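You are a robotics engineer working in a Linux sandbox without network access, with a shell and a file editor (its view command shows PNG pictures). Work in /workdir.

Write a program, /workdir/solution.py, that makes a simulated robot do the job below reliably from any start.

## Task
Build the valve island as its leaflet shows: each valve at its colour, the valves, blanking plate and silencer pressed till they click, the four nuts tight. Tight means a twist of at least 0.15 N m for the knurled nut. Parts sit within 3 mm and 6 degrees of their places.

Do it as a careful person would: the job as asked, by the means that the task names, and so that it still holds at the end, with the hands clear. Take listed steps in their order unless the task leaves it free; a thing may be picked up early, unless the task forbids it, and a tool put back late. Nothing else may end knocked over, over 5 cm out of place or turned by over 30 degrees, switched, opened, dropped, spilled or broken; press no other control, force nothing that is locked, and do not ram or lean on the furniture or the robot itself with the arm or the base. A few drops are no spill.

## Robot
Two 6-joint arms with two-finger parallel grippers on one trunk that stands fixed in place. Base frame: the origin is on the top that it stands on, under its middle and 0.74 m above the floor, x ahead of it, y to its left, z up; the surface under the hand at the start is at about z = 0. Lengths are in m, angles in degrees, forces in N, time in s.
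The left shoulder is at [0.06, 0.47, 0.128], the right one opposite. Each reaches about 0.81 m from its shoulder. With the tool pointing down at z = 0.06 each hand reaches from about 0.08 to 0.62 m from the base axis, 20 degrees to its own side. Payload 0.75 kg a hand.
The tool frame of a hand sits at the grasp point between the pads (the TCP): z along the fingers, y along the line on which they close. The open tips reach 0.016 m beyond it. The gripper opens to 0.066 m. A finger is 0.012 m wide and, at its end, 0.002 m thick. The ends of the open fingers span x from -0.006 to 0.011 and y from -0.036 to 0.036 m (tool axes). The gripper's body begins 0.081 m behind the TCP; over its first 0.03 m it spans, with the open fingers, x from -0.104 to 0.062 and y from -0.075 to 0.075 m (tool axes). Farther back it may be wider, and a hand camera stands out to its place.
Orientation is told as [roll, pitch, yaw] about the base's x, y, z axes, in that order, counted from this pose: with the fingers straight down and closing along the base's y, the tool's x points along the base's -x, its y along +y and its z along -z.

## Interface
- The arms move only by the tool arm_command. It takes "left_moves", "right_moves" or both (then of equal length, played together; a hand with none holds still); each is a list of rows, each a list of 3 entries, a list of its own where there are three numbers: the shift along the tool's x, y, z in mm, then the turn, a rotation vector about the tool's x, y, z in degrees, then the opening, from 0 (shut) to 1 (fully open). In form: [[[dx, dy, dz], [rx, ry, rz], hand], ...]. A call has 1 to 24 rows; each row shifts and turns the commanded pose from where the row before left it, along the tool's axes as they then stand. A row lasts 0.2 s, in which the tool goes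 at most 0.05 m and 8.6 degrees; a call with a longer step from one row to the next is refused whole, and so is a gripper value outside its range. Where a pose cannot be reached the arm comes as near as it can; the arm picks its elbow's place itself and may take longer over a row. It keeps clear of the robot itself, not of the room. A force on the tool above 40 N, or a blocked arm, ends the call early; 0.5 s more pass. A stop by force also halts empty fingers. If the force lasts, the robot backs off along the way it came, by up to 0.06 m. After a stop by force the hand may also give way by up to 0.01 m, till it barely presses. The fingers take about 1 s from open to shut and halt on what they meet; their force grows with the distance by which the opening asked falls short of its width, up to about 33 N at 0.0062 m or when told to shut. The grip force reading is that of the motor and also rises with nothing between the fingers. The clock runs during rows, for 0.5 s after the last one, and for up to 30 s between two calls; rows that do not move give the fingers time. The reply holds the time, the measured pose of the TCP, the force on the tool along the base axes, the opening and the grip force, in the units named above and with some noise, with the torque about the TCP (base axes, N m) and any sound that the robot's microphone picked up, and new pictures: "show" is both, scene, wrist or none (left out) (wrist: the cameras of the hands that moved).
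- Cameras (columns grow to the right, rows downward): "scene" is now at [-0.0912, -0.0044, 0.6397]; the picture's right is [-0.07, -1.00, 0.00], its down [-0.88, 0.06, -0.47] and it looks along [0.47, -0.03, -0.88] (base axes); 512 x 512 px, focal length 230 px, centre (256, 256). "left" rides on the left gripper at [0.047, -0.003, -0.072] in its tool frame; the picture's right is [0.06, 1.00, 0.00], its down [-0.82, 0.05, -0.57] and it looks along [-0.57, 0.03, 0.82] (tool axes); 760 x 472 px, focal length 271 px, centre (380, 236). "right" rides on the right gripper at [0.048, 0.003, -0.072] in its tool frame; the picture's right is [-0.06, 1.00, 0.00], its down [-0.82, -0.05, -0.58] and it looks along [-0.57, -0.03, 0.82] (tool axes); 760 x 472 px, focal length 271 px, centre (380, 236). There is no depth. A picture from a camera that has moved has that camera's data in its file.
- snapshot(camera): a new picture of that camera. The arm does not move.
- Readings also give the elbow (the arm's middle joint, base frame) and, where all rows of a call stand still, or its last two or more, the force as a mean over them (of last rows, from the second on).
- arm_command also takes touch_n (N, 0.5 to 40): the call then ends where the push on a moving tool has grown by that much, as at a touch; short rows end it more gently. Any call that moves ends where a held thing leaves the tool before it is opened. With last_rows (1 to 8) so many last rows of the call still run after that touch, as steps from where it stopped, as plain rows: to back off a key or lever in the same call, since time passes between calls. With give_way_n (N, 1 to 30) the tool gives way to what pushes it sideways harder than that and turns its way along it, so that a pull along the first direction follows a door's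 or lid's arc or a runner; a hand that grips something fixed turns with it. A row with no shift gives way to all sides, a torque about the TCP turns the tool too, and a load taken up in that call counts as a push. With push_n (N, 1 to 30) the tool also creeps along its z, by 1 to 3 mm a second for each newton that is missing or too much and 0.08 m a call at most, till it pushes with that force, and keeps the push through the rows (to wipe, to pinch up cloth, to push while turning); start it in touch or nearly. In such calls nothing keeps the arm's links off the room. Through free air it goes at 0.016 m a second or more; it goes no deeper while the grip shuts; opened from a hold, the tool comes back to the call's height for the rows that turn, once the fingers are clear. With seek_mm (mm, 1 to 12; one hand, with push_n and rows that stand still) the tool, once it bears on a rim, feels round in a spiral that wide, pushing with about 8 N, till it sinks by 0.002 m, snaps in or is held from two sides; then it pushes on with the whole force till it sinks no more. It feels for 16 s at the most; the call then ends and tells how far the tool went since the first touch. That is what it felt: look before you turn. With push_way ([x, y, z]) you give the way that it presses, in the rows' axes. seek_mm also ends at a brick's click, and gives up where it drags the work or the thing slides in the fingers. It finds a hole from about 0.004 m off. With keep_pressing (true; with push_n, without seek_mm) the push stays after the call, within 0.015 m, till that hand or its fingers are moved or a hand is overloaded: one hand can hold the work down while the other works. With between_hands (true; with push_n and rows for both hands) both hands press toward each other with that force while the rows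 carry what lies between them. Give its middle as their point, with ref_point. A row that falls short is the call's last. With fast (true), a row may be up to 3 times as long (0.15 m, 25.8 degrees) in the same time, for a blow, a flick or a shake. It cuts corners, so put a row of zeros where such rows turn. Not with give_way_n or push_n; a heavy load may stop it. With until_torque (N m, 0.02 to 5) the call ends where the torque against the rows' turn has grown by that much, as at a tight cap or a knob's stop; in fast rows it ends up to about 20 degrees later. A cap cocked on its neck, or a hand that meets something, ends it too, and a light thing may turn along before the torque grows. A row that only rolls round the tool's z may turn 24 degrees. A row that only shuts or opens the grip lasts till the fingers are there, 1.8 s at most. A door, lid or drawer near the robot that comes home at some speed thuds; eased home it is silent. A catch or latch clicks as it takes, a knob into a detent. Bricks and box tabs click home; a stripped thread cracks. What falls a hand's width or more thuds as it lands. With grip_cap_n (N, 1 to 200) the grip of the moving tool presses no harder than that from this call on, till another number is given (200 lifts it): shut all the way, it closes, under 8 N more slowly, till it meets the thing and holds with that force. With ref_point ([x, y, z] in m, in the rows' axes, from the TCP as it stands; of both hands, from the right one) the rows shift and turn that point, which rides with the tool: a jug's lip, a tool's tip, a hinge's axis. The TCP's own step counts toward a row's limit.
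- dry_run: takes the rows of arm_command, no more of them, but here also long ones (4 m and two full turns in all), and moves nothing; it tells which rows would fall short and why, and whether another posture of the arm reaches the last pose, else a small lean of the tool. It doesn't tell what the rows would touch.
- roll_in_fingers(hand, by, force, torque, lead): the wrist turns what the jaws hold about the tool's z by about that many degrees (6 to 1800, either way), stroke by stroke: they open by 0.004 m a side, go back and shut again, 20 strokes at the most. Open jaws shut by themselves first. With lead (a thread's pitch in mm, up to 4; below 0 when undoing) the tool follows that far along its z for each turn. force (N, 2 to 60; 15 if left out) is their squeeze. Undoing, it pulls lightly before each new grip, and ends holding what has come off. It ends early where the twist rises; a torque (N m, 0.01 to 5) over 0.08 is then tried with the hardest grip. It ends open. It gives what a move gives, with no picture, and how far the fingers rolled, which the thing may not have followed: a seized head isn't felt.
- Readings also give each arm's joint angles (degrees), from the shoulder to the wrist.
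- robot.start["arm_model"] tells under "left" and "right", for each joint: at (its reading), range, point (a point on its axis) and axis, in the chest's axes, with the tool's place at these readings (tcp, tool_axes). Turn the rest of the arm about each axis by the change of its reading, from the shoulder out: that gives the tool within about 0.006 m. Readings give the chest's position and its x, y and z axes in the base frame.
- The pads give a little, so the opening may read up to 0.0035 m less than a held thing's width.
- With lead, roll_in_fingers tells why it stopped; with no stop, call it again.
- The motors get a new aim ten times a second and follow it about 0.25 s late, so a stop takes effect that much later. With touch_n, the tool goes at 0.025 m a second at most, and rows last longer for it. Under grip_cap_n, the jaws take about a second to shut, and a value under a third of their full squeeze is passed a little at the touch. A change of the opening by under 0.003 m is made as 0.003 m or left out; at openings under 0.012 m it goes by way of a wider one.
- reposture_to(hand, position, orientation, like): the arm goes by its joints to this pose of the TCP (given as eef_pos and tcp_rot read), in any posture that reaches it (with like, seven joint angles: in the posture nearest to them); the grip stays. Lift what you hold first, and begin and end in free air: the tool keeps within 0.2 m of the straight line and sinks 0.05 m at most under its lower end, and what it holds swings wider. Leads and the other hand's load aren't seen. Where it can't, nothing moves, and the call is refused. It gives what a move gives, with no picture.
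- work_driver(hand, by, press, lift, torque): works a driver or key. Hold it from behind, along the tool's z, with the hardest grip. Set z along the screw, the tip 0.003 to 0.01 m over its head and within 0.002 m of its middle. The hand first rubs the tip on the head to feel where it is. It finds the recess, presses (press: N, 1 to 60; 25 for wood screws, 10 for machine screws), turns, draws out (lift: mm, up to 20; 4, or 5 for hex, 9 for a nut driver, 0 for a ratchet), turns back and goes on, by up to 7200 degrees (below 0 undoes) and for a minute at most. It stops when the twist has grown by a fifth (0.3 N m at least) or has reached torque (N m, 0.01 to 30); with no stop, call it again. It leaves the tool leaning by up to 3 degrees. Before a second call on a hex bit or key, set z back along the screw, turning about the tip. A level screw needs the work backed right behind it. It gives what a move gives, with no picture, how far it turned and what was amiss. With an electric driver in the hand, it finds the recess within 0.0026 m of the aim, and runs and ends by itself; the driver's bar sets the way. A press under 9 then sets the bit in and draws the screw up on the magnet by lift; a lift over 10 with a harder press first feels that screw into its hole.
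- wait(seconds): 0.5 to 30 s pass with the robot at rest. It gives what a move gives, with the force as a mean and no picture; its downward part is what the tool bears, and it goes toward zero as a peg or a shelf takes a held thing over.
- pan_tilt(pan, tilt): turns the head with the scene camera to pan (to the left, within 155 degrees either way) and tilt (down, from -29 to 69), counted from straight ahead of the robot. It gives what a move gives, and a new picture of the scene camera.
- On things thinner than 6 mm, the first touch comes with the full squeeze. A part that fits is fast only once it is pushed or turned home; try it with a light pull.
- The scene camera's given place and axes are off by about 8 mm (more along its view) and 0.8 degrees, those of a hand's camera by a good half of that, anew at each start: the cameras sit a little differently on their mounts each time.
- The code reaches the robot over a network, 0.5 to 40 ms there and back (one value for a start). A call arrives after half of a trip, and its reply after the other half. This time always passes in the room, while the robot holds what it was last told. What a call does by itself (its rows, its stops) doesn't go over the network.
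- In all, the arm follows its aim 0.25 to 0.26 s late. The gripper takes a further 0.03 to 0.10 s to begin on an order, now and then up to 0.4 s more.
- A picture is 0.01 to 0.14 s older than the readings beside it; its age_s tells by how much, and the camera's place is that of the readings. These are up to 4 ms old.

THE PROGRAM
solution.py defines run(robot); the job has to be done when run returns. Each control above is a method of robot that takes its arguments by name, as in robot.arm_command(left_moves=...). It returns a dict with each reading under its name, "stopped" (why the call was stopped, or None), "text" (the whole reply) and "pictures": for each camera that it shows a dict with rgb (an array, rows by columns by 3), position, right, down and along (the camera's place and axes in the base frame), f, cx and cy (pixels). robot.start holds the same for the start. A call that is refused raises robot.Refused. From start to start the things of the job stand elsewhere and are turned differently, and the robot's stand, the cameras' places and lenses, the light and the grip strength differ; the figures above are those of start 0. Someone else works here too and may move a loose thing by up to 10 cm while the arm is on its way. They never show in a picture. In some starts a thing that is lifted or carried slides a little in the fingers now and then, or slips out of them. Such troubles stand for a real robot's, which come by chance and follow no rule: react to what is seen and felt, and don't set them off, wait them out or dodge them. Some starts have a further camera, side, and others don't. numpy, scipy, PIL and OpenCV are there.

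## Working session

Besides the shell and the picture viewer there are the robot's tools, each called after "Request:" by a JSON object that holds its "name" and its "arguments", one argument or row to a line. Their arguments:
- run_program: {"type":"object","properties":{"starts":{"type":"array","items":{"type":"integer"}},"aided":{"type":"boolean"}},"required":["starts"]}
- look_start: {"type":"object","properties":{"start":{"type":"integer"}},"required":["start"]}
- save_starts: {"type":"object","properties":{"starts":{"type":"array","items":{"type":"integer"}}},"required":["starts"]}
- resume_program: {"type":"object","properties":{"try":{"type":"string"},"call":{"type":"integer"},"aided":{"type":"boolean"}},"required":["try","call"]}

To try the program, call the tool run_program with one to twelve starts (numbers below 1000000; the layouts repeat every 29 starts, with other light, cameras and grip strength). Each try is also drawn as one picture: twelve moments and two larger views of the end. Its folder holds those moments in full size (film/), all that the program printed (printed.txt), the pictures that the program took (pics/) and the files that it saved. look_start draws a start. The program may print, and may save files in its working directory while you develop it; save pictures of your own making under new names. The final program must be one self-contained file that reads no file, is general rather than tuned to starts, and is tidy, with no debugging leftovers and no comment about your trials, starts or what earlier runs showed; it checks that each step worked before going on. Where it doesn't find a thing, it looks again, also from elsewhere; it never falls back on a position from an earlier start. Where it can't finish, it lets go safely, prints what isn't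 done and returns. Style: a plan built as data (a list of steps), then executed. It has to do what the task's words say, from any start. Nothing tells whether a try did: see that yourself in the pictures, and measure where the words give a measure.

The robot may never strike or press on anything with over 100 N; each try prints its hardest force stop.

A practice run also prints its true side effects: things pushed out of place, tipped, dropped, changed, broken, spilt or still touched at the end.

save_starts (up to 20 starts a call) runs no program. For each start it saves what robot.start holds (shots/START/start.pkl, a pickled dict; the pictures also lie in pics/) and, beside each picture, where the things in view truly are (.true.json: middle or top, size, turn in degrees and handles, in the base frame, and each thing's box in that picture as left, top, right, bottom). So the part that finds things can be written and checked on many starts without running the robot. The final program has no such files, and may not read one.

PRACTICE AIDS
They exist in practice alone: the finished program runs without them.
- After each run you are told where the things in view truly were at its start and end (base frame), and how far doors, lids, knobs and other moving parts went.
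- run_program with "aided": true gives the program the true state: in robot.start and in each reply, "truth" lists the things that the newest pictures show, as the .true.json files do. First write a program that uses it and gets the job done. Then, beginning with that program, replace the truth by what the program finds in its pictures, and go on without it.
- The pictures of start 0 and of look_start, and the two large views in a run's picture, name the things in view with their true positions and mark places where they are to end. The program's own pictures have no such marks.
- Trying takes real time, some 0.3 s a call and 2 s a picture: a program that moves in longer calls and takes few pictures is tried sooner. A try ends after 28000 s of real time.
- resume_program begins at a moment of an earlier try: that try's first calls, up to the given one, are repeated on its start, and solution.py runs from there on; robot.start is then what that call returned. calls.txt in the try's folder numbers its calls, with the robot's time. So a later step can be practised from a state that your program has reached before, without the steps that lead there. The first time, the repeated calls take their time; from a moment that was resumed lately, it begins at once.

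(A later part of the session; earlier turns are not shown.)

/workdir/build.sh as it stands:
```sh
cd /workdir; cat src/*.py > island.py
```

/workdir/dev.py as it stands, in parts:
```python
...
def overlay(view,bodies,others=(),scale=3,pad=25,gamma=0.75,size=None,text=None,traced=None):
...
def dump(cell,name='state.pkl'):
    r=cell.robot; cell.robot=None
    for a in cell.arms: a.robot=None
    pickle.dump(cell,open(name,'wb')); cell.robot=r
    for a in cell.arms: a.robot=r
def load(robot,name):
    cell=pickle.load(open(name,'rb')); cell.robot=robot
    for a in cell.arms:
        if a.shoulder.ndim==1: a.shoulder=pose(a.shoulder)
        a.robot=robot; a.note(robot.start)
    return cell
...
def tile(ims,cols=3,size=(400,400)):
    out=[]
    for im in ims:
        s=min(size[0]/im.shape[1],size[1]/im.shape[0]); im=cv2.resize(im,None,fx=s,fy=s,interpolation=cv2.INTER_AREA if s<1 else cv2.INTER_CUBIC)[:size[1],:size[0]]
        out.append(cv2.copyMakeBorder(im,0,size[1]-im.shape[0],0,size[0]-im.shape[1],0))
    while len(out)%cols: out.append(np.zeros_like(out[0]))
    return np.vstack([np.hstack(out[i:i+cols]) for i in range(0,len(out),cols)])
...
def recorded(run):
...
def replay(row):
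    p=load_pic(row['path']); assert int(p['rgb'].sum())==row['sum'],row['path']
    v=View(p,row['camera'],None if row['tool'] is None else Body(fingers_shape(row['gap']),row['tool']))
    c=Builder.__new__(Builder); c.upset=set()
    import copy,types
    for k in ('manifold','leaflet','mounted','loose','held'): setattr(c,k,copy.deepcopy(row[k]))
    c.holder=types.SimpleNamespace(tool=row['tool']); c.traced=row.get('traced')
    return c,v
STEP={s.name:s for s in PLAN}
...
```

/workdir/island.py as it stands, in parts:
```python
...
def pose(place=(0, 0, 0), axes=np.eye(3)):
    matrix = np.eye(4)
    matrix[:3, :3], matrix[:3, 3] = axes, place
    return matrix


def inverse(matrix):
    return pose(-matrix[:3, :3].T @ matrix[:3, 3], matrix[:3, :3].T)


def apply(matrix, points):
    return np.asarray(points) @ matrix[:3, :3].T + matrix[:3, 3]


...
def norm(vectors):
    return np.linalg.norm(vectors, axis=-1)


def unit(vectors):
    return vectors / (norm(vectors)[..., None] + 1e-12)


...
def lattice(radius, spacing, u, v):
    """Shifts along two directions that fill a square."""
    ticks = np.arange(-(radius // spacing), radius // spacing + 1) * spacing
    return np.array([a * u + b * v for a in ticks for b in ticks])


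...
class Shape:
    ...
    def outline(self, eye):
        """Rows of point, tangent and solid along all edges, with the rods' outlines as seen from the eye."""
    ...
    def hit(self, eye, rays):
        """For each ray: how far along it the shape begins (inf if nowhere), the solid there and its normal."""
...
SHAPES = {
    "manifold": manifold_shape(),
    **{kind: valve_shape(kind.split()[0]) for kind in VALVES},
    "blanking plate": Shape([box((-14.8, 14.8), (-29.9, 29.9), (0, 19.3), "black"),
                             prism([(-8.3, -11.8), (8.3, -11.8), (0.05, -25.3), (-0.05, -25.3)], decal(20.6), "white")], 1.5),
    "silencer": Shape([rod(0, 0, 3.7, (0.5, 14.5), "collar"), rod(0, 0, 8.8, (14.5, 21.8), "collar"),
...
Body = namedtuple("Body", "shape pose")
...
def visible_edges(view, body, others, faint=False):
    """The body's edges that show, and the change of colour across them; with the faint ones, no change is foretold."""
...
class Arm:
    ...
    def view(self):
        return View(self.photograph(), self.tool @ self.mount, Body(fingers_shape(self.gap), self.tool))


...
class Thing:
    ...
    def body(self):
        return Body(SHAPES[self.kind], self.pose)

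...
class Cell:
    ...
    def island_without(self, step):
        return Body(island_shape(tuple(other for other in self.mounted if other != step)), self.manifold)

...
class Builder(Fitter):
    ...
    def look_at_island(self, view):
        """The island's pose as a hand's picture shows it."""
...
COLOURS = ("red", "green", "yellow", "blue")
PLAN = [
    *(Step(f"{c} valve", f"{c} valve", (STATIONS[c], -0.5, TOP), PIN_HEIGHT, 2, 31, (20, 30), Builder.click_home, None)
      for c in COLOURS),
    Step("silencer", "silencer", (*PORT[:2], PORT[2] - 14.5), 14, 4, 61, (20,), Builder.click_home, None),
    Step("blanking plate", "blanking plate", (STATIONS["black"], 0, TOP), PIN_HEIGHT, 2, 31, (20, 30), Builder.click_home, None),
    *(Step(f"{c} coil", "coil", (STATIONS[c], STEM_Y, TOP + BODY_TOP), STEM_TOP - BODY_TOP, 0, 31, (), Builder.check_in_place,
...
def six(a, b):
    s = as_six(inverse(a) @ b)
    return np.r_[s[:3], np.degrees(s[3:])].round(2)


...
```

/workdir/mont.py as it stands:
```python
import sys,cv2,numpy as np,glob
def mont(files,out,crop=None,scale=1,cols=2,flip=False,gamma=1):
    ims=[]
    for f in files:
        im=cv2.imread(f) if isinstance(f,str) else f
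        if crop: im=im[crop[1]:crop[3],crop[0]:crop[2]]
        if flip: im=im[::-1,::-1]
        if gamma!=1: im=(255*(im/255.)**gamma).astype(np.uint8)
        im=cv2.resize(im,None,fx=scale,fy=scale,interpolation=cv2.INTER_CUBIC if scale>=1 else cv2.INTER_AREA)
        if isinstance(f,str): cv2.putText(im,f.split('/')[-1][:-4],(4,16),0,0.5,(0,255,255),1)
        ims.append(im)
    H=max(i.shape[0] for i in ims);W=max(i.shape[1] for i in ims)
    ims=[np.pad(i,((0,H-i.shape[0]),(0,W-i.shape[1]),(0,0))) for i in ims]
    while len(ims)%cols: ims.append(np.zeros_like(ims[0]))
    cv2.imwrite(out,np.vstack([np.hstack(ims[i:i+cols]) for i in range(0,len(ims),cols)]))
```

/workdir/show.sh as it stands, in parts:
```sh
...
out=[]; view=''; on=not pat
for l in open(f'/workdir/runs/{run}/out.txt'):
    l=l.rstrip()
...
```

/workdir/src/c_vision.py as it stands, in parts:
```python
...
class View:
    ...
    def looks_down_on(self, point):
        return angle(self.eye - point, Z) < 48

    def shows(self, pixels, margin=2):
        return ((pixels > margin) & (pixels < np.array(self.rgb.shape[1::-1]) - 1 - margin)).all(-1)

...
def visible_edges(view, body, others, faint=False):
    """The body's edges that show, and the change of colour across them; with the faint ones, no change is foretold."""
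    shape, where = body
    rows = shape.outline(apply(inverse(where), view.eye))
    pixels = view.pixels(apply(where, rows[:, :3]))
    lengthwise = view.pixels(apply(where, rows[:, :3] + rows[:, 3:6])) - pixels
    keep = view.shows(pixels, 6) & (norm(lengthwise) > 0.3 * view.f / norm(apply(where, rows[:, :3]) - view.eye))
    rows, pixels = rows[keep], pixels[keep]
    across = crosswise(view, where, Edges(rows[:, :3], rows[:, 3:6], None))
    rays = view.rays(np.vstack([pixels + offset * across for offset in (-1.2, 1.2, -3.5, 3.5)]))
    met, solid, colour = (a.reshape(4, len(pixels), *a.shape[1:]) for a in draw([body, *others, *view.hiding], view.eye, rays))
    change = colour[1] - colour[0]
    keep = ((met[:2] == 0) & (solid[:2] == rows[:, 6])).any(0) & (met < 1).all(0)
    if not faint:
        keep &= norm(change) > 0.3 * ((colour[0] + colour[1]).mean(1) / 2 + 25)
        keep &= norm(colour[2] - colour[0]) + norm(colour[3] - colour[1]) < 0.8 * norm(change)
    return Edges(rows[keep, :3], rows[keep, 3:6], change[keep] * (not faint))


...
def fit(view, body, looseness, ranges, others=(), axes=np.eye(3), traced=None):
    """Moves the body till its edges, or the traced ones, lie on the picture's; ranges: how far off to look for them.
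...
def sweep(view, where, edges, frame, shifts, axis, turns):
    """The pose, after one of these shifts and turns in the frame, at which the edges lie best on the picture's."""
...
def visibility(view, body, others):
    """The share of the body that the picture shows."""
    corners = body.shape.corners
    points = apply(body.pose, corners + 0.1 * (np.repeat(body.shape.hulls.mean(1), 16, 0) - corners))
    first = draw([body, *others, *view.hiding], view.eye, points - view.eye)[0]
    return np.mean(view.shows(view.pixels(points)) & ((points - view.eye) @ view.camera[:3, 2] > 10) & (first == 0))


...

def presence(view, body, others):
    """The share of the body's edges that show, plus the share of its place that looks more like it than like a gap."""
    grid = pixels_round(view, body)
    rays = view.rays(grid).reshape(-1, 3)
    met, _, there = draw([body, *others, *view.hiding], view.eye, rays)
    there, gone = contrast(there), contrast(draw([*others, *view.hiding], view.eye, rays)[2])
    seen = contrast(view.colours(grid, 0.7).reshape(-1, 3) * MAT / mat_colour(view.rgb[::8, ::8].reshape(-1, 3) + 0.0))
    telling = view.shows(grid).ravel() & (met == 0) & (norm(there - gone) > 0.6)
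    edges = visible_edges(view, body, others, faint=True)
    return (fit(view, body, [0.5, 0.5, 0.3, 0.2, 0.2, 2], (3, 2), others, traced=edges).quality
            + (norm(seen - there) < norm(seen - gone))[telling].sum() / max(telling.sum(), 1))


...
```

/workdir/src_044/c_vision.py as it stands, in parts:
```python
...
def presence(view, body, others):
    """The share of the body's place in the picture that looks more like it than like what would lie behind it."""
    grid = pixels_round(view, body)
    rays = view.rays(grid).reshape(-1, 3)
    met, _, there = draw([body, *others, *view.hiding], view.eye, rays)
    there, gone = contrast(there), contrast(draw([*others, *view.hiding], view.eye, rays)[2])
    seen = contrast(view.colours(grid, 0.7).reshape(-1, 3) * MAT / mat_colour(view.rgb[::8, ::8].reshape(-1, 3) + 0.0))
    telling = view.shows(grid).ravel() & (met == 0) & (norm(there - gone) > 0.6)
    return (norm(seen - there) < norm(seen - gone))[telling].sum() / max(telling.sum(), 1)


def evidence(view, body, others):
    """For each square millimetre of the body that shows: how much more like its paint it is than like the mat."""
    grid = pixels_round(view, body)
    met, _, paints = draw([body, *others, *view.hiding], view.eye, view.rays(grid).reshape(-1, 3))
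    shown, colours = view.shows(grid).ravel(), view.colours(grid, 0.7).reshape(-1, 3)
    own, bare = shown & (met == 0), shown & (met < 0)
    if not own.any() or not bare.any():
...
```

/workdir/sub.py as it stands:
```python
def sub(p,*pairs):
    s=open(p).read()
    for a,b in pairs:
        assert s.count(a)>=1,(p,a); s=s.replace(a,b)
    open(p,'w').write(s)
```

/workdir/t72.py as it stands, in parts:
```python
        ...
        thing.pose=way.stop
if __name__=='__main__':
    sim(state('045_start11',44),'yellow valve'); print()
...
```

```bash
cd /workdir && cat src/i_mount.py; cat t71.py
```

```text
# ---------------------------------------------------------------- mounting

# Where the fingertips press on a part that has not clicked yet, and how far apart they are for that.
PRESS_POINTS = {**{kind: ((0, 8, 31.5), 16) for kind in VALVES},
                "blanking plate": ((0, 0, 19.5), 14), "silencer": ((0, 0, 53.5), 0)}
PITCH, FREE_TURNS = 1.25, 5.5  # of the stems' thread, and how far a nut is sure to run on it before it bears
TIGHT, SNUG = 0.35, 0.22  # the twist in N m to which a nut is done up, and the one that will do if the fingers slip
NUT_GRIP, NUT_OPENING = 20.5, 39.0  # the tool's height over the foot of a nut that it turns, and the gap between grips


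def next_shift(misses):
    """Where beside its seat, as that is seen, a part is likeliest to go on after it did not at these places."""
    shifts = lattice(3.6, 0.4, X, Y)
    return shifts[np.argmin((norm(shifts) / 1.8) ** 2 + sum(3 * np.exp(-(norm(shifts - miss) / 1.1) ** 2) for miss in misses))]


class Builder(Fitter):
    """Puts the parts on the manifold and makes them fast."""

    def __init__(self, robot):
        super().__init__(robot)
        self.done, self.turns = [], {}
        self.head_turns = [(0, 60), (-10, 54), (10, 66)]

    def mount(self, step):
        if step not in self.mounted:
            self.put_on(step)
        step.finish(self, step)

    def look_at_island(self, view):
        """The island's pose as a hand's picture shows it."""
        shape = self.island.shape
        carried = [Body(self.held.body.shape, self.holder.tool @ self.held.pose)] if self.held else []

        def fitted(where):
            edges = visible_edges(view, Body(shape, where), carried)
            where = sweep(view, where, edges, pose(where[:3, 3]), lattice(7, 0.7, X, Y), Z, (-1, -0.5, 0, 0.5, 1))
            return fit(view, Body(shape, where), [1, 1, 0.5, 0.1, 0.1, 0.5], (3, 2, 2), carried)

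        seen = fitted(self.manifold)
        if seen.quality < 0.4:
            poses = [self.manifold @ turn(Z, yaw) for yaw in range(-8, 9, 2)]
            seen = fitted(search(view, shape, poses, 20, carried, cells=80)[0][1])
            log("   widely")
        log("   island", round(seen.quality, 2), seen.count, six(self.manifold, seen.pose))
        if seen.quality < 0.4:
            raise Trouble("the manifold is no longer where it was")
        if apart(seen.pose, self.manifold, [(-150, 0, TOP), (150, 0, TOP)]) > 2.2:
            self.manifold = level(seen.pose)
        return seen.pose

    def look_at_seat(self, step, like):
        """Measures the held part and its seat in one picture; gives the seat's pose."""
        self.check_grip()
        view = self.holder.view()
        self.look_at_held(view)
        seat = nearest_equivalent(step.kind, self.look_at_island(view) @ pose(step.seat), like)
        log("   rel", six(seat, self.holder.tool @ self.held.pose))
        return seat

    def offset(self, seat):
        """Where the held part is, counted from its seat."""
        return (inverse(seat) @ self.holder.tool @ self.held.pose)[:3, 3]

    def put_on(self, step):
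        """Fetches the part and lets it down onto its seat; a part that clicks gets a first press there."""
        arm = self.fetch(step)
        seats = self.seats(step)
        tools = np.array(seats) @ inverse(self.held.pose)
        cramped = [room_for(arm, tool, self.width + 8, self.bodies()) < 1.5 for tool in tools]
        seat = seats[np.argmin(strain(arm, tools, step.depth + 12) + 50 * np.array(cramped))]
        self.carry(seat, step.depth + 8)
        seat = self.look_at_seat(step, seat)
        arm.glide(seat @ pose(Z * (step.depth + 7)) @ inverse(self.held.pose))
        self.feel_for_seat(step, self.look_at_seat(step, seat))
        self.mounted.append(step)
        self.held, self.turns[step] = None, 0.0
        for force in step.presses:
            if not arm.clicks:
                arm.press(force)
        self.let_go()

    def feel_for_seat(self, step, seat):
        """Lets the part down, here and there beside the last try, till it goes as deep as it does without force."""
        def is_on():
            return arm.clicks or self.offset(seat)[2] < step.rest + 2.2

        arm, misses = self.holder, []
        for each in self.arms:
            each.clicks = 0
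        for _ in range(12):
            arm.alight(seat @ pose(next_shift(misses) + Z * (step.depth + 4)) @ inverse(self.held.pose))
            log("   entry", six(seat, arm.tool @ self.held.pose))
            height = np.inf
            while self.offset(seat)[2] < height - 1.5 and not is_on():
                height = self.offset(seat)[2]
                arm.lower(height - step.rest + 5)
                log("   down", step.kind, six(seat, arm.tool @ self.held.pose))
                if self.offset(seat)[2] > step.depth - 3.5:
                    break
            if not is_on():
                seat = self.look_at_seat(step, seat)
            if is_on():
                self.check_grip()
                if not arm.clicks and self.offset(seat)[2] < step.rest - 3.5:
                    raise Trouble(f"the {step.kind} goes down too far")
                return
            misses.append(self.offset(seat) * [1, 1, 0])
            arm.rise(step.depth + 6 - self.offset(seat)[2])
        raise Trouble(f"the {step.kind} doesn't go onto its seat")

    def check_in_place(self, step):
        """Makes sure that the part is on its seat, by pictures from several sides if there is a doubt."""
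        point = apply(self.manifold, step.seat)
        arm = self.holder if norm(self.holder.tool[:3, 3] - point) < 150 else None
        for _ in range(4):
            if arm:
                view = arm.view()
                seat = self.look_at_island(view) @ pose(step.seat)
                seen = presence(view, Body(SHAPES[step.kind], seat), [self.island_without(step)])
                log("   present", round(seen, 2))
                if seen > 0.87:
                    return
            arm = self.look_from_above(point, self.arms)
        self.mounted.remove(step)
        raise Trouble(f"the {step.kind} is not on its seat")

    def come_over(self, point, choices, opening):
        """Takes the fingertips down to a point of the island, with one of these arms and yaws, leaning if need be."""
        tips, bodies, ways = apply(self.manifold, point), self.bodies(), []
        for (arm, yaw), lean in itertools.product(choices, (0, 10, 20, 30)):
            axes = tool_axes(yaw, lean, heading(tips - arm.shoulder[:3, 3]))
            tool = pose(tips - axes @ TIPS, axes)
            if np.isfinite(strain(arm, tool)) and room_for(arm, tool, opening, bodies) > 1:
                ways.append((float(strain(arm, tool)), arm, tool))
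        if not ways:
            raise Trouble("no hand can get at the part")
        _, self.holder, tool = min(ways, key=lambda way: way[0])
        self.holder.grip(opening)
        self.hover(self.holder, tool, [(0, 45), (0, 25)])
        tool = inverse(self.manifold) @ tool
        island = self.look_at_island(self.holder.view())
        self.holder.glide(pose(Z * 8) @ island @ tool)
        self.holder.alight(island @ tool, 0.9)
        return island

    def click_home(self, step):
        """Presses on the part with the fingertips, harder and harder, unless it has clicked already."""
        if any(arm.clicks for arm in self.arms):
            return
        point, opening = PRESS_POINTS[step.kind]
        yaws = [heading(self.manifold[:3, 1]) + flip for flip in (0, 180)]
        self.come_over(np.add(step.seat, point) + Z * (step.rest + 4), list(itertools.product(self.arms, yaws)), opening)
        arm = self.holder
        arm.lower(12)
        for force in (25, 33, 41, 48, 55):
            if not arm.clicks:
                arm.press(force)
        arm.rise(45)
        if not arm.clicks:
            self.check_in_place(step)
            raise Trouble(f"the {step.kind} doesn't click")

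    def wrist_room(self, arm, place):
        """The longest run of angles of the last joint through which the upright hand can turn at this place."""
        joints, bodies = backward(arm.shoulder, pose(place, FINGERS_DOWN)), self.surroundings()

        def clear(degrees):
            turned = np.r_[joints[:5], math.radians(degrees)]
            return slack(turned) > 0 and clearance(arm_balls(arm, turned, NUT_OPENING), bodies) > 15

        runs = [list(run) for free, run in itertools.groupby(range(-155, 156, 5), clear) if free]
        return [(degrees, math.degrees(joints[5]) - degrees) for degrees in max(runs, key=len, default=[])]

    def screw_tight(self, step):
        """Runs the nut down stroke by stroke, centring the hand on it for each, till it is tight."""
        place = apply(self.manifold, step.seat) + Z * (step.rest + NUT_GRIP)
        rooms = {arm: self.wrist_room(arm, place) for arm in self.arms}
        choices = [(arm, yaw) for arm, room in rooms.items() if len(room) > max(14, *(0.6 * len(r) for r in rooms.values()))
                   for _, yaw in room[2:-2:3]]
        island = self.come_over(np.add(step.seat, Z * (self.nut_height(step) + NUT_GRIP - TIPS[2])), choices, NUT_OPENING)
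        arm, seat, tight = self.holder, island @ pose(step.seat), False
        (least, _), *_, (most, _) = rooms[arm]
        self.width = SHAPES["nut"].size[0]

        def gripping():
            return pose(seat[:3, 3] + Z * (self.nut_height(step) + NUT_GRIP), tool_axes(heading(-arm.tool[:3, 0])))

        arm.glide(gripping())
        for _ in range(12 * 310 // (most - least) + 3):
            arm.rise(5)
            if not tight:
                arm.roll(least - arm.wrist)
            seat = self.look_at_nut(step, seat)
            if tight and self.nut_height(step) < 3:
                return self.let_go()
            arm.alight(gripping(), 0.5)
            arm.grip(0)
            if not -4 < arm.gap - self.width < 3:
                self.let_go()
                self.check_in_place(step)
                raise Trouble("the fingers don't find the nut")
            tight = self.stroke(step, most)
            arm.relax()
            arm.grip(NUT_OPENING)
        raise Trouble("the nut turns without getting tight")

    def nut_height(self, step):
        """How far a nut is above its seat, going by the turns that it has had."""
        return max(step.rest - PITCH * self.turns[step], 0)

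    def look_at_nut(self, step, seat):
        """The seat's pose, from where the nut shows above it. A nut that has not followed the turns is counted anew."""
        view, others, shape = self.holder.view(), [self.island_without(step)], SHAPES["nut"]
        above = pose(Z * self.nut_height(step))
        edges = visible_edges(view, Body(shape, above @ seat), others, faint=True)
        rough = sweep(view, above @ seat, edges, seat, lattice(4, 0.5, X, Y), Z, [0])
        nut = fit(view, Body(shape, rough), [1.5, 1.5, 0.05, 0.1, 0.1, 0.1], (3, 2), others, traced=edges)
        free = fit(view, Body(shape, nut.pose), [4, 4, 6, 0.1, 0.1, 0.1], (4, 3, 2), others, traced=edges)
        log("   nut", round(nut.quality, 2), six(above @ seat, nut.pose)[:2], round((free.pose - nut.pose)[2, 3], 1),
            (inverse(self.holder.tool) @ nut.pose)[:3, 3])
        if (free.pose - nut.pose)[2, 3] > 4 and self.turns[step] > 3:
            self.turns[step] = max(step.rest - (free.pose - seat)[2, 3], 0) / PITCH
            nut, above = free, pose(Z * (free.pose - seat)[2, 3])
        return inverse(above) @ nut.pose

    def stroke(self, step, most):
        """Turns the nut, briskly while it is sure to run free and else in small steps; tells whether it got tight."""
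        arm, gap, twists = self.holder, self.holder.gap, [0.0]
        brisk = min(most - arm.wrist, 360 * (FREE_TURNS - self.turns[step]))
        while most - arm.wrist > 10 and arm.gap > max(gap - 1.3, self.width - 4):
            before = arm.wrist
            if brisk > 15:
                arm.roll(brisk, until_torque=0.12)
                brisk = 0
            else:
                arm.roll(14 if twists[-1] < 0.13 else 6, pause=3)
                twists.append(arm.twist)
            self.turns[step] += (arm.wrist - before) / 360
            log("   stroke", round(self.turns[step], 2), round(arm.twist, 2), arm.tool[:3, 3].round(1), round(arm.gap, 1))
            if twists[-1] > TIGHT or sum(twist > SNUG for twist in twists) > 3:
                return True
        return False

    def prepare(self):
        """Finds the manifold, measures the arms on it and takes stock of the table."""
        view = self.overview()
        self.find_manifold(view)
        self.find_leaflet(view)
        self.measure_arms()
        view = self.overview()
        self.correct_head(view)
        self.find_leaflet(view)
        self.survey(view)

    def start_over(self):
        """Frees the hands and turns the head, to see the table from another side."""
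        self.free_hands()
        pan, tilt = self.head_turns[0]
        self.head_turns = self.head_turns[1:] + self.head_turns[:1]
        self.robot.pan_tilt(pan=pan, tilt=tilt)

    def recover(self):
        """Frees the hands after a trouble and takes stock of the table anew."""
        self.free_hands()
        view = self.overview()
        before = self.manifold
        self.find_manifold(view)
        if apart(before, self.manifold, self.island.shape.corners) < 7:
            self.manifold = before
        self.survey(view)
from dev import *
I.log=lambda *a:0
run=sys.argv[1]; s=STEP[sys.argv[2]]
for i,r in enumerate(recorded('runs/'+run)):
    if r['side']=='scene' or s not in r['mounted']: continue
    c,v=replay(r); carried=[Body(c.held.body.shape,r['tool']@c.held.pose)] if c.held else []
    p=apply(c.manifold,s.seat)
    if norm(p-v.eye)>230 or not v.looks_down_on(p): continue
    try: isl=c.look_at_island(v)
    except Trouble: continue
    b=Body(SHAPES[s.kind],isl@pose(s.seat)); oth=[Body(c.island_without(s).shape,isl)]+carried
    e=visible_edges(v,b,oth,faint=True)
    if len(e.points)<30: continue
    w=sweep(v,b.pose,e,b.pose,lattice(1,.5,X,Y),Z,np.arange(-12,12.1,1.5))
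    f=fit(v,Body(b.shape,w),[.7,.7,.3,.2,.2,4],(3,2),oth,traced=e); d=six(b.pose,f.pose)
    print('%d: q%.2f n%d %.1f'%(i,f.quality,f.count,d[5]),end=' | ')
print()
```

```bash
cd /workdir && ls runs | tail -20; ls runs/046_start14 | head -40; cat runs/046_start14/printed.txt | head; du -sh runs; df -h . | tail -1
```

```text
040_start7
041_start6
042_start6
043_start6
044_start21
044_start3
044_start6
044_start8
045_start10
045_start11
045_start12
045_start21
045_start6
045_start9
046_start10
046_start11
046_start12
046_start14
046_start15
046_start6
blanking_plate.pkl
blue_coil.pkl
blue_nut.pkl
blue_valve.pkl
calls.txt
film
film.png
green_coil.pkl
green_nut.pkl
green_valve.pkl
out.txt
pics
printed.txt
ready.pkl
red_coil.pkl
red_nut.pkl
red_valve.pkl
silencer.pkl
solution.py
views.pkl
yellow_coil.pkl
yellow_nut.pkl
yellow_valve.pkl
silencer: the silencer can't be made out in the fingers
3.2G	runs
/dev/vda        252G  4.9G   77G   7% /
```

```bash
cd /workdir && for c in red green yellow blue; do echo $c; python t71.py 046_start14 "$c coil"; done; sh show.sh 046_start14 "STEP yellow coil" 22
```

```text
red
91: q0.59 n110 -0.1 | 95: q0.53 n86 -0.6 | 96: q0.52 n87 -0.7 | 97: q0.55 n89 -0.5 | 101: q0.60 n124 0.3 | 102: q0.56 n118 0.4 | 103: q0.61 n126 0.5 | 108: q0.67 n114 -0.6 | 109: q0.66 n130 -0.2 | 110: q0.60 n127 -0.4 | 116: q0.44 n56 -4.1 | 117: q0.57 n67 -1.8 | 118: q0.75 n78 -3.8 | 119: q0.74 n82 0.5 | 120: q0.73 n82 0.5 | 121: q0.82 n92 0.7 | 122: q0.84 n97 0.7 | 123: q0.82 n91 0.7 | 124: q0.83 n93 0.5 | 125: q0.82 n96 0.5 | 126: q0.89 n93 0.2 | 127: q0.73 n73 0.2 | 131: q0.59 n79 -2.4 | 132: q0.54 n75 -2.8 | 133: q0.52 n69 -0.1 | 134: q0.52 n74 -1.6 | 135: q0.45 n64 -1.4 | 136: q0.45 n64 -0.1 | 137: q0.54 n78 0.9 | 138: q0.46 n66 -1.7 | 139: q0.53 n77 -1.8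 | 140: q0.50 n73 0.8 | 141: q0.58 n83 -0.7 | 148: q0.38 n13 8.6 | 149: q0.38 n12 9.2 | 150: q0.52 n85 4.3 | 151: q0.59 n114 0.6 | 152: q0.60 n114 0.8 | 153: q0.59 n112 0.3 | 154: q0.57 n110 0.1 | 155: q0.62 n119 -0.3 | 156: q0.54 n104 0.9 | 157: q0.46 n88 1.4 | 158: q0.55 n107 0.5 | 159: q0.51 n84 0.9 | 
green
97: q0.37 n45 3.0 | 101: q0.50 n76 1.5 | 102: q0.40 n61 0.6 | 103: q0.51 n77 1.1 | 108: q0.65 n77 0.1 | 109: q0.63 n64 3.9 | 110: q0.65 n102 0.7 | 116: q0.54 n81 1.0 | 117: q0.52 n79 1.0 | 118: q0.65 n116 0.4 | 119: q0.62 n107 0.8 | 120: q0.62 n107 0.8 | 121: q0.67 n115 0.6 | 122: q0.65 n111 0.8 | 123: q0.65 n113 0.9 | 124: q0.69 n118 0.3 | 125: q0.67 n117 0.4 | 126: q0.61 n107 0.8 | 127: q0.70 n121 -0.1 | 131: q0.44 n55 5.0 | 132: q0.53 n61 7.5 | 133: q0.44 n33 6.0 | 134: q0.50 n56 -1.5 | 135: q0.46 n52 -12.6 | 136: q0.49 n55 -12.6 | 137: q0.45 n52 1.9 | 138: q0.47 n54 -11.8 | 139: q0.41 n47 3.8 | 140: q0.49 n56 2.0 | 141: q0.43 n50 4.9 | 142: q0.60 n79 -1.7 | 150: q0.44 n59 -0.4 | 151: q0.49 n67 -1.4 | 152: q0.47 n65 -1.1 | 153: q0.53 n72 -0.1 | 154: q0.50 n69 -1.2 | 155: q0.57 n78 -0.8 | 156: q0.50 n68 0.8 | 157: q0.49 n67 1.2 | 158: q0.45 n62 0.3 | 159: q0.44 n54 9.4 | 169: q0.52 n70 -0.7 | 170: q0.54 n85 1.6 | 171: q0.54 n85 1.2 | 172: q0.60 n94 1.8 | 173: q0.56 n88 1.4 | 174: q0.52 n80 -0.9 | 175: q0.53 n82 -0.8 | 176: q0.52 n82 3.0 | 177: q0.56 n88 3.2 | 
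yellow
103: q0.37 n38 -8.3 | 108: q0.46 n37 3.3 | 109: q0.49 n36 -10.8 | 110: q0.55 n58 -4.6 | 116: q0.57 n92 -5.8 | 117: q0.42 n69 -10.1 | 118: q0.72 n133 -5.2 | 119: q0.75 n92 -5.3 | 120: q0.74 n95 -5.2 | 121: q0.71 n92 -5.3 | 122: q0.68 n89 -5.1 | 123: q0.67 n86 -5.0 | 124: q0.71 n91 -5.3 | 125: q0.73 n93 -5.4 | 126: q0.72 n91 -5.2 | 127: q0.76 n139 -5.0 | 131: q0.50 n76 -4.4 | 132: q0.52 n79 -5.2 | 133: q0.41 n54 -4.0 | 134: q0.51 n72 -4.4 | 135: q0.47 n67 -7.8 | 136: q0.48 n67 -7.7 | 137: q0.53 n73 -7.9 | 138: q0.51 n73 -7.8 | 139: q0.55 n76 -8.3 | 140: q0.45 n62 -6.9 | 141: q0.47 n63 -8.1 | 142: q0.44 n58 -8.1 | 148: q0.56 n51 -4.7 | 149: q0.56 n24 -3.3 | 150: q0.35 n26 9.3 | 151: q0.36 n41 7.5 | 152: q0.41 n46 8.5 | 153: q0.38 n43 9.2 | 154: q0.39 n44 8.0 | 155: q0.34 n39 10.8 | 156: q0.35 n40 8.6 | 157: q0.39 n45 10.5 | 158: q0.42 n51 9.7 | 159: q0.32 n33 10.7 | 167: q0.53 n42 -6.7 | 168: q0.61 n49 -3.0 | 169: q0.54 n70 4.6 | 170: q0.46 n63 -7.9 | 171: q0.45 n60 -6.0 | 172: q0.58 n78 -5.1 | 173: q0.45 n61 -4.3 | 174: q0.51 n67 -5.3 | 175: q0.44 n59 6.9 | 176: q0.48 n62 -6.4 | 177: q0.44 n57 -5.5 | 178: q0.60 n36 11.6 | 
blue
110: q0.47 n54 -4.7 | 116: q0.53 n90 -1.8 | 117: q0.60 n103 -1.5 | 118: q0.68 n136 -0.1 | 127: q0.69 n31 -2.1 | 131: q0.53 n85 -0.9 | 132: q0.61 n100 -1.4 | 133: q0.61 n95 -1.1 | 134: q0.56 n90 -1.6 | 135: q0.55 n88 -1.2 | 136: q0.60 n95 -1.7 | 137: q0.54 n83 -1.7 | 138: q0.60 n93 -2.2 | 139: q0.58 n92 -2.5 | 140: q0.61 n92 -2.4 | 141: q0.65 n97 -1.8 | 148: q0.42 n56 -0.3 | 149: q0.56 n89 1.0 | 150: q0.47 n68 0.4 | 151: q0.47 n71 0.2 | 152: q0.53 n81 0.6 | 153: q0.49 n73 0.3 | 154: q0.48 n72 0.3 | 155: q0.51 n74 0.3 | 156: q0.50 n73 -0.0 | 157: q0.48 n70 0.3 | 158: q0.46 n67 0.3 | 159: q0.51 n83 -0.3 | 167: q0.56 n68 -1.4 | 168: q0.54 n67 0.2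 | 169: q0.35 n26 -0.2 | 170: q0.38 n44 -11.7 | 171: q0.44 n50 3.6 | 172: q0.48 n55 1.4 | 173: q0.35 n40 -12.0 | 174: q0.53 n62 2.0 | 175: q0.58 n67 2.4 | 176: q0.51 n59 2.0 | 177: q0.48 n56 2.0 | 178: q0.63 n81 -1.2 | 
#97 STEP yellow coil
move coil [462 -333 14] right 0.7 28 lean 0 None
#99 near 0.75 [0.2 -0.3 -0.4 0.1 -0.1 0.3]
#100 gripped 0.67 102 [-0.4 -0.5 -0.5 -0.3 -0.5 0.7]
#101 slid? 0.31 0.59 [-0.1 -0.2 -3.1 0.2 0.2 0.7] held 0.59 138 [-0.1 -0.2 -3.1 0.2 0.2 0.7] island 0.65 373 [-0.1 0.3 0.1 0 0 0.1] rel [-0.5 -1.3 56.1 0.2 0 0.6]
#102 slid? 0.63 0.62 [0.1 -0.1 -0.2 -0.1 -0.3 -0.1] held 0.63 146 [0 -0.2 -0.2 -0.2 -0.1 0] island 0.63 369 [-0.1 0.4 0.1 0 0 0.2] rel [0.2 -1.9 47.4 0.2 -0.1 0.4]
 entry [-0.3 -0.1 44.2 0.3 0.1 0]
 down coil [-0.3 -0.4 -1.2 0.5 0.1 0.1]
#103 island 0.58 372 [0.1 0.5 0.1 0 0 0.1]
 present 1.01
MARK yellow_coil 834.7
STEP blue coil
#104 identify [218 -540 0] coil [217 -542 14] [1 7.6] 0.6
move coil [217 -542 14] right 3.4 28 lean 15 None
#106 near 0.61 [-0.2 0 -0.1 -0.1 0 0.9]
#107 gripped 0.68 87 [0 0.6 -0.9 -0.1 0 -0.4]
#108 slid? 0.68 0.64 [-0.1 7 -6.1 10.2 0.2 -0.5] held 0.68 117 [0 0.1 -0.6 -0.5 -0.1 0.1] island 0.61 349 [-0.2 0 -0.1 0 0 0.1] rel [-0.3 -0.8 59.5 -0.4 -0.1 0]
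#109 slid? 0.65 0.61 [-0.1 7 -5.6 11 0.5 -0.6] held 0.65 112 [0 0 -0.1 -0.1 0 0] island 0.61 345 [-0.3 0.1 0 0 0 0.2] rel [-0.5 -0.1 46.9 0.1 0 -0.2]
 entry [0.1 0.1 44.3 0.3 -0.2 -0.1]
 down coil [0 -0.2 -0.8 0.4 0.1 0.1]
#110 island 0.6 404 [-0.2 -0.1 0.1 0 0 0.3]
 present 1.45
```

```bash
cd /workdir && cat last.py; cat > t73.py <<'E'
from dev import *
I.log=lambda *a:0
run=sys.argv[1]; s=STEP[sys.argv[2]]; rows=recorded('runs/'+run); ims=[]
for i in map(int,sys.argv[3:]):
    r=rows[i]; c,v=replay(r)
    isl=c.look_at_island(v)
    b=Body(SHAPES[s.kind],isl@pose(s.seat))
    e=visible_edges(v,b,[],faint=True)
    ims.append(overlay(v,[b],pad=30,size=(500,500),text=str(i),traced=e,gamma=.5))
cv2.imwrite('v/a.png',tile(ims,3,(500,500)))
E
python t73.py 046_start14 "yellow coil" 103 108 109 110 116 119
```

```text
from dev import *
run=sys.argv[1]; rows=recorded('runs/'+run); idx=[int(a) for a in sys.argv[2:]]; ims=[]
for i in idx:
    c,v=replay(rows[i]); bodies=[t.body for t in c.loose]+[c.island]
    if c.held: bodies.append(Body(c.held.body.shape,rows[i]['tool']@c.held.pose))
    im=np.ascontiguousarray((255*(v.rgb[...,::-1]/255.)**.75).astype(np.uint8)); im=cv2.resize(im,None,fx=2,fy=2,interpolation=cv2.INTER_CUBIC)
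    for b in bodies:
        e=visible_edges(v,b,[o for o in bodies if o is not b])
        for p in v.pixels(apply(b.pose,e.points)): cv2.circle(im,tuple(np.round(p*2+.5).astype(int)),1,(255,0,255),-1)
    if rows[i]['side']!='scene': im=im[:900,260:1260]
    cv2.putText(im,str(i%len(rows)),(5,30),0,1,(0,255,255),2); ims.append(im)
n=len(ims); cv2.imwrite('v/a.png',tile(ims,min(n,3),(660,600) if n>2 else (800,720)))
```

View /workdir/v/a.png

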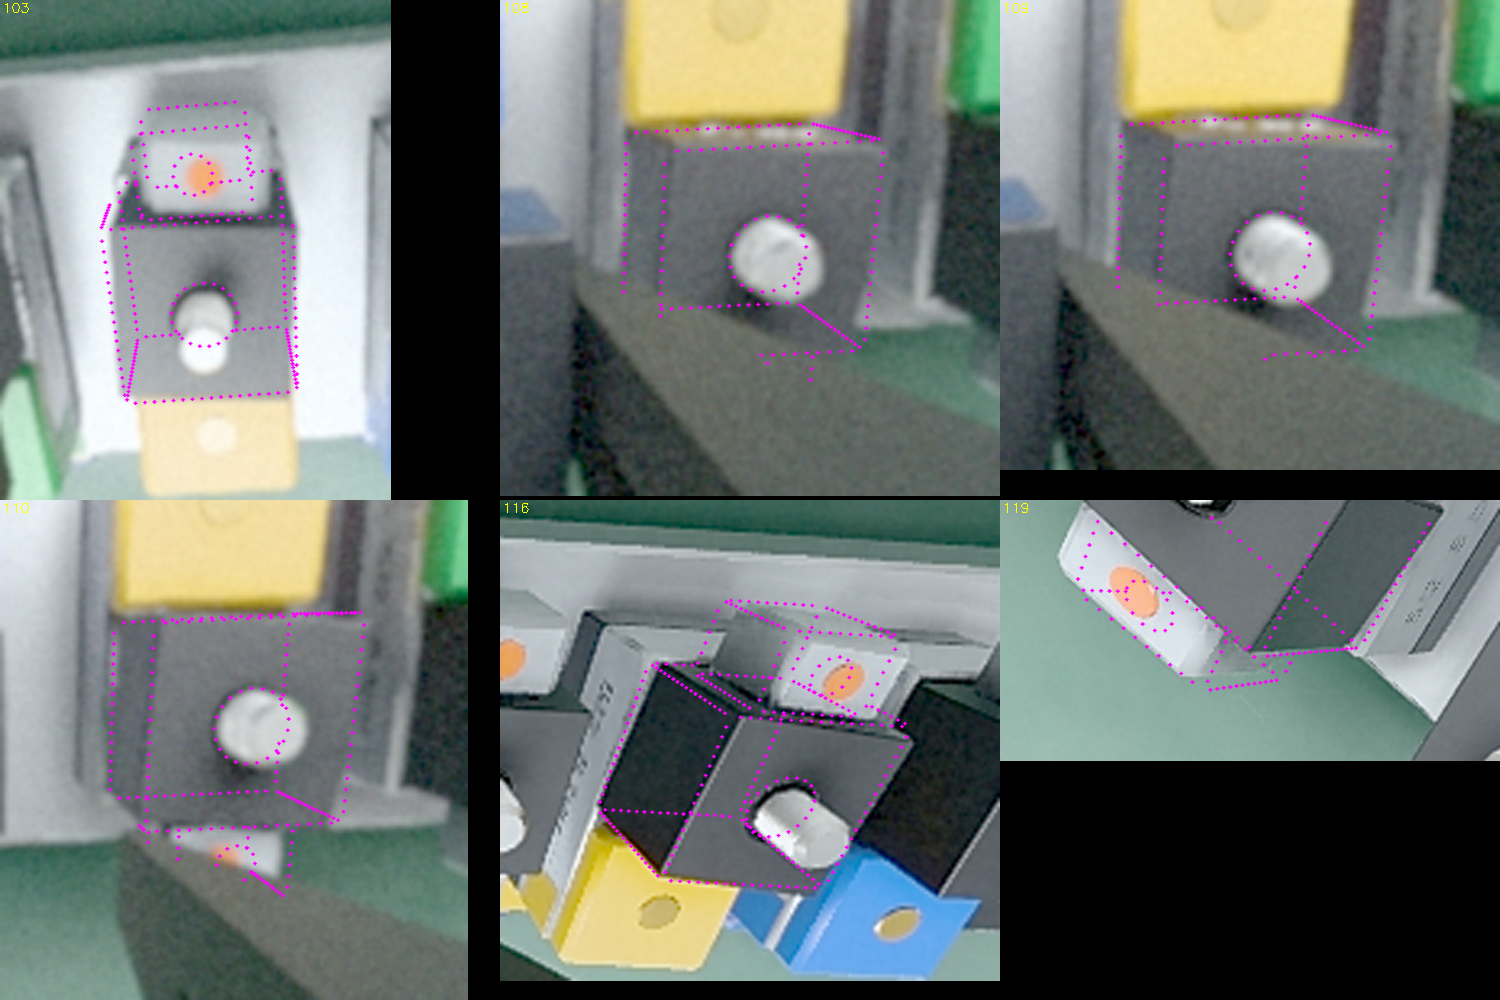

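```bash
cd /workdir && cp -r src src_046 && python - <<'E'
from sub import sub
sub('src/c_vision.py',('''    keep = view.shows(pixels, 6) & (norm(lengthwise) > 0.3 * view.f / norm(apply(where, rows[:, :3]) - view.eye))
    rows, pixels = rows[keep], pixels[keep]
''','''    distances = norm(rows[:, :3] - eye)
    keep = view.shows(pixels, 6) & (norm(lengthwise) > 0.3 * view.f / distances)
    if faint:
        keep &= shape.hit(eye, unit(rows[:, :3] - eye))[0] > distances - 1.5
    rows, pixels = rows[keep], pixels[keep]
'''),('''    rows = shape.outline(apply(inverse(where), view.eye))
''','''    eye = apply(inverse(where), view.eye)
    rows = shape.outline(eye)
'''))
E
sh build.sh
cat > t74.py <<'E'
# coil yaw over time
from dev import *
I.log=lambda *a:0
def yaw_of(c,v,s,isl,carried=()):
    b=Body(SHAPES[s.kind],isl@pose(s.seat)); oth=[Body(c.island_without(s).shape,isl),*carried]
    e=visible_edges(v,b,oth,faint=True)
    if len(e.points)<30: return None
    w=sweep(v,b.pose,e,b.pose,lattice(1,.5,X,Y),Z,np.arange(-12,12.1,1.5))
    f=fit(v,Body(b.shape,w),[.7,.7,.3,.2,.2,4],(3,2),oth,traced=e)
    return f.quality,f.count,six(b.pose,f.pose)[5],np.degrees(np.sqrt(np.linalg.inv(f.sharpness+np.diag(1/np.r_[.5,.5,.3,np.radians([.2,.2,10])]**2))[5,5]))
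if __name__=='__main__':
  for run in sys.argv[1:]:
    rows=recorded('runs/'+run); out={k:[] for k in COLOURS}
    for i,r in enumerate(rows):
        if r['side']=='scene' or not any(s.kind=='coil' for s in r['mounted']): continue
        c,v=replay(r); carried=[Body(c.held.body.shape,r['tool']@c.held.pose)] if c.held else []
        if norm(apply(c.manifold,[-40,14,90])-v.eye)>300: continue
        try: isl=c.look_at_island(v)
        except Trouble: continue
        for k in COLOURS:
            s=STEP[k+' coil']; p=apply(c.manifold,s.seat)
            if s in r['mounted'] and norm(p-v.eye)<230 and v.looks_down_on(p):
                y=yaw_of(c,v,s,isl,carried)
                if y: out[k].append((i,*y))
    pickle.dump(out,open('v/yaw_%s.pkl'%run,'wb'))
    print(run)
    for k in COLOURS: print(' ',k,' '.join('%d:%.0f'%(i,y) for i,q,n,y,sd in out[k] if q>.7 and n>60))
E
time python t74.py 046_start14 046_start6 046_start10
```

```text
046_start14
  red 91:-0 103:1 108:-0 109:-0 110:-0 118:-4 119:0 120:1 121:-0 122:1 123:1 124:0 125:-1 126:1 127:0
  green 110:1 118:0 119:1 120:1 121:1 122:1 123:1 124:1 125:0 126:1 127:-0
  yellow 116:-6 118:-5 119:-5 120:-5 121:-6 122:-5 123:-5 124:-6 125:-6 126:-5 127:-5
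  blue 116:-1 118:0 132:-1 136:-2
046_start6
  red 96:2 98:1 106:1 110:2 111:3 112:2 128:2 144:1 148:1 149:1 150:1 160:1 162:2
  green 98:-0 106:-0 110:-0 111:0 136:-1 137:-1 138:1 139:-2 140:-1 141:0 142:1 143:0 150:-0 160:-0 162:-0
  yellow 118:-2 119:-1 153:-2 154:-2 155:0 156:0 157:-2 158:-1 160:1 181:0 182:-0 183:-0
  blue 118:1 119:1 133:1 149:-0
046_start10
  red 91:-1 93:-0 97:-0 98:-0 99:-0 104:-0 130:-1 131:-1 132:-1 133:-1 134:-1 135:-2 136:-1 137:-1 138:-1 139:-2 145:-1 146:-4 147:-2 148:-4 150:-4 152:-2 154:-1 161:-1
  green 93:1 104:2 105:2 148:1 149:1 153:1 161:1 162:0 163:0 164:-2 165:1 166:1 167:-2 168:1 169:0 170:1
  yellow 104:-1 105:-1 106:-1 113:-1 149:-2 151:-1 153:-0 164:-1 169:-1
  blue 113:0 114:1 128:-1 129:-0 143:1 144:1 158:0 159:1 160:1
real	4m6.225s
user	3m32.698s
sys	0m18.602s
```

```bash
cd /workdir && python - <<'E'
from sub import sub
sub('src/c_vision.py',('''def presence(view, body, others):
    """The share of the body's edges that show, plus the share of its place that looks more like it than like a gap."""
    grid''','''def presence(view, body, others):
    """The share of the body's place that looks more like the body than like a gap."""
    grid'''),('''    edges = visible_edges(view, body, others, faint=True)
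    return (fit(view, body, [0.5, 0.5, 0.3, 0.2, 0.2, 2], (3, 2), others, traced=edges).quality
            + (norm(seen - there) < norm(seen - gone))[telling].sum() / max(telling.sum(), 1))
''','''    return (norm(seen - there) < norm(seen - gone))[telling].sum() / max(telling.sum(), 1)


def fit_on_seat(view, body, others, play):
    """Fits a body that sits on its seat, where it may be turned by so many degrees."""
    edges = visible_edges(view, body, others, faint=True)
    rough = sweep(view, body.pose, edges, body.pose, lattice(0.5, 0.5, X, Y), Z, np.arange(-play, play + 1, 1.5))
    return fit(view, Body(body.shape, rough), [0.5, 0.5, 0.3, 0.2, 0.2, 3], (3, 2), others, traced=edges)
'''))
E
sh build.sh
cat > t75.py <<'E'
from dev import *
I.log=lambda *a:0
import re
for run in sys.argv[1:]:
    rows=recorded('runs/'+run); idx=[]; last=None; step=None
    for l in open(f'runs/{run}/out.txt'):
        if l.startswith('#view'): last=int(l.split()[1])
        if l.startswith('STEP'): step=l[5:].strip()
        if 'present' in l or (l.startswith('MARK') and 'nut' in l): idx.append((last,step))
    res=[]
    for i,name in idx:
        r=rows[i]; c,v=replay(r)
        if r['side']=='scene': continue
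        try: isl=c.look_at_island(v)
        except Trouble: continue
        for s in PLAN:
            p=apply(c.manifold,s.seat)
            if s.after and STEP[s.after] not in c.mounted: continue
            if norm(p-v.eye)>230 or not v.looks_down_on(p): continue
            if any(m.after==s.name for m in c.mounted) and s.kind!='coil': continue
            b=Body(SHAPES[s.kind],isl@pose(s.seat)); oth=[Body(c.island_without(s).shape,isl)]
            if visibility(v,b,oth)<.5: continue
            f=fit_on_seat(v,b,oth,12*(s.kind=='coil')); pr=presence(v,Body(b.shape,f.pose),oth)
            res.append((run,i,s.name,s.name==name,s in c.mounted,f.quality,f.count,pr,six(b.pose,f.pose)[5]))
    pickle.dump(res,open(f'v/pres_{run}.pkl','wb'))
E
(python t75.py 046_start14 046_start6 046_start10 045_start21 &  python t75.py 046_start11 046_start12 046_start15 045_start9; wait)
cat > t76.py <<'E'
import pickle,glob,numpy as np
R=sum((pickle.load(open(f,'rb')) for f in sorted(glob.glob('v/pres_*.pkl'))),[])
for kind in ('valve','silencer','plate','coil','nut'):
    for on in (1,0):
        a=np.array([(r[5],r[7],r[5]+r[7]) for r in R if kind in r[2] and r[4]==on])
        if len(a): print(kind,on,len(a),'q',np.percentile(a[:,0],[0,10,50,90,100]).round(2),'col',np.percentile(a[:,1],[0,10,50,90,100]).round(2),'sum',np.percentile(a[:,2],[0,10,50,90,100]).round(2))
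for run in sorted({r[0] for r in R}):
    print(run,' '.join('%s%d:%.1f(%.2f)'%(r[2][0],r[1],r[8],r[5]) for r in R if r[0]==run and 'coil' in r[2] and r[3]))
E
python t76.py
```

```text
valve 1 40 q [0.58 0.62 0.7  0.78 0.81] col [0.51 0.64 0.83 0.96 0.98] sum [1.27 1.33 1.53 1.72 1.77]
silencer 1 21 q [0.75 0.79 0.84 1.   1.  ] col [0.71 0.82 0.93 0.96 0.96] sum [1.57 1.66 1.76 1.82 1.96]
plate 1 28 q [0.5  0.67 0.81 1.   1.  ] col [0.31 0.82 0.93 0.96 0.97] sum [0.98 1.59 1.73 1.95 1.96]
coil 1 159 q [0.4  0.56 0.74 0.9  0.97] col [0.4  0.87 0.96 0.98 0.99] sum [0.99 1.48 1.69 1.84 1.9 ]
coil 0 48 q [0.15 0.2  0.25 0.35 0.46] col [0.02 0.05 0.12 0.24 0.33] sum [0.25 0.3  0.38 0.54 0.74]
nut 1 44 q [0.48 0.69 0.78 0.87 0.96] col [0.37 0.64 0.81 0.89 0.92] sum [1.04 1.33 1.61 1.68 1.75]
nut 0 92 q [0.08 0.21 0.36 0.58 1.  ] col [0.   0.01 0.02 0.14 0.49] sum [0.17 0.25 0.4  0.7  1.01]
045_start21 r90:0.9(0.88) g98:1.2(0.71) y109:1.6(0.75) b119:-0.2(0.58)
045_start9 r96:0.2(0.69) g102:-0.3(0.73) y109:-0.4(0.77) b120:-0.2(0.75)
046_start10 r86:-1.5(0.51) g93:0.8(0.95) y99:-0.3(0.55) b106:1.2(0.59)
046_start11 r85:0.4(0.80) g91:-0.2(0.73) y97:-0.3(0.71) b103:0.2(0.94)
046_start12 r89:-0.1(0.53) g95:-0.6(0.85) y115:0.5(0.54) b133:-0.2(0.86)
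046_start14 r91:-0.3(0.93) g97:0.2(0.51) y103:-5.0(0.47) b110:0.6(0.69)
046_start15 r86:-0.0(0.73) g92:-0.2(0.69) y100:-0.8(0.76) b106:0.1(0.96)
046_start6 r88:1.2(0.53) g98:-0.1(0.86) y106:-0.4(0.76) b112:-0.0(0.64)
```

```bash
cd /workdir && cat > t77.py <<'E'
import pickle,glob,numpy as np
R=sum((pickle.load(open(f,'rb')) for f in sorted(glob.glob('v/pres_*.pkl'))),[])
for run in sorted({r[0] for r in R}):
    nuts=[(r[1],r[2].split()[0]) for r in R if r[0]==run and 'nut' in r[2] and r[3]]
    print(run,' '.join('%s%d:%.1f(%.2f,%d)'%(r[2][0],r[1],r[8],r[5],r[6]) for r in R if r[0]==run and 'coil' in r[2] and (r[1],r[2].split()[0]) in nuts))
E
python t77.py; sh show.sh 046_start14 "STEP yellow nut" 30
```

```text
045_start21 r136:-0.7(0.89,41) g151:1.7(0.92,55) y166:0.4(0.62,38) b185:-0.3(0.77,48)
045_start9 b203:-0.4(0.85,33)
046_start10 r124:-3.2(0.72,56) g139:0.9(0.70,44) y154:-1.8(0.63,36) b170:2.8(0.44,25)
046_start11 r119:2.8(0.93,40) y155:-2.1(0.95,40) b171:0.7(0.83,55)
046_start12 r159:0.3(0.92,78) g174:-3.2(0.64,36) y194:-1.7(0.67,37) b213:-0.4(0.77,49)
046_start14 r127:-0.9(0.81,69) g142:-1.7(0.68,67) y159:-3.5(0.46,31) b178:-3.9(0.63,61)
046_start15 r125:-1.3(0.68,46) g140:-0.1(0.62,43) y155:-2.6(0.60,34) b170:0.7(0.59,40)
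046_start6 r129:0.9(0.71,47) g144:-0.5(0.76,45) y162:-0.7(0.74,48) b183:-0.3(0.61,34)
#142 STEP yellow nut
#143 identify [559 124 0] nut [556 128 7] [1 7.1] 0.98
#144 identify [562 238 0] nut [558 241 7] [1 7] 0.98
move nut [558 241 7] left 2.7 23 lean 15 None
#146 near 0.68 [0 -0.4 0.2 0 0 -1]
#147 gripped 0.49 40 [0.6 -0.1 0.3 0 -0.1 0]
#148 slid? 0.44 0.92 [-0.1 -2 -7.8 -8.3 0.2 0] held 0.92 84 [-0.1 -2 -7.8 -8.3 0.2 0] island 0.68 241 [-0.2 0.2 0.1 0 0 -0.2] rel [0.8 -2.2 22.5 -8.6 0.2 0.2]
#149 held 0.89 81 [0 0 -0.5 0.2 0 0] island 0.72 307 [-0.2 0.2 0.2 0 0 -0.1] rel [-0.2 -1.3 15.5 -0.3 0.1 -0.1]
 entry [-0.3 -0.1 16.1 -0.1 -0.1 0]
 down nut [0.3 -0.4 4.3 0.1 0.2 -0.3]
#150 island 0.58 395 [0.1 1.1 -0.2 0.1 0 -0.4]
#151 nut 0.68 [0.1 -0.7] -1.3 [-0.3 -1.1 22.8]
 strokes 0.86/0.05
#152 nut 0.62 [-0.2 -0.3] -1.2 [-0.3 -0.6 23.8]
 strokes 1.72/0.07
#153 nut 0.66 [-0.1 0] -1.3 [-1.6 0.3 24.6]
 strokes 2.58/0.02
#154 nut 0.67 [0.3 0.3] -1.4 [-0.7 -0.3 24.9]
 strokes 3.44/-0.0
#155 nut 0.71 [-0.4 -0.1] -1.3 [-1.6 0.4 25.3]
 strokes 4.3/0.02
#156 nut 0.64 [0.1 0.1] -1.4 [-1.1 0.6 23.9]
 strokes 5.16/0.01
#157 nut 0.67 [-0.1 0.3] -1.4 [-1.1 -0.3 23.6]
 strokes 5.5/0.03 5.54/0.07 5.58/0.06 5.62/0.07 5.65/0.07 5.69/0.06 5.73/0.02 5.77/0.03 5.81/0.04 5.85/0.08 5.89/0.06 5.93/0.06 5.96/0.1 6.0/0.17
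#158 nut 0.64 [0 -0.2] -1.1 [-0.9 0 22.2]
 strokes 6.03/0.42
#159 nut 0.64 [0.3 0.1] -0.8 [-0.4 -0.4 21.6]
MARK yellow_nut 1522.1
STEP blue nut
```

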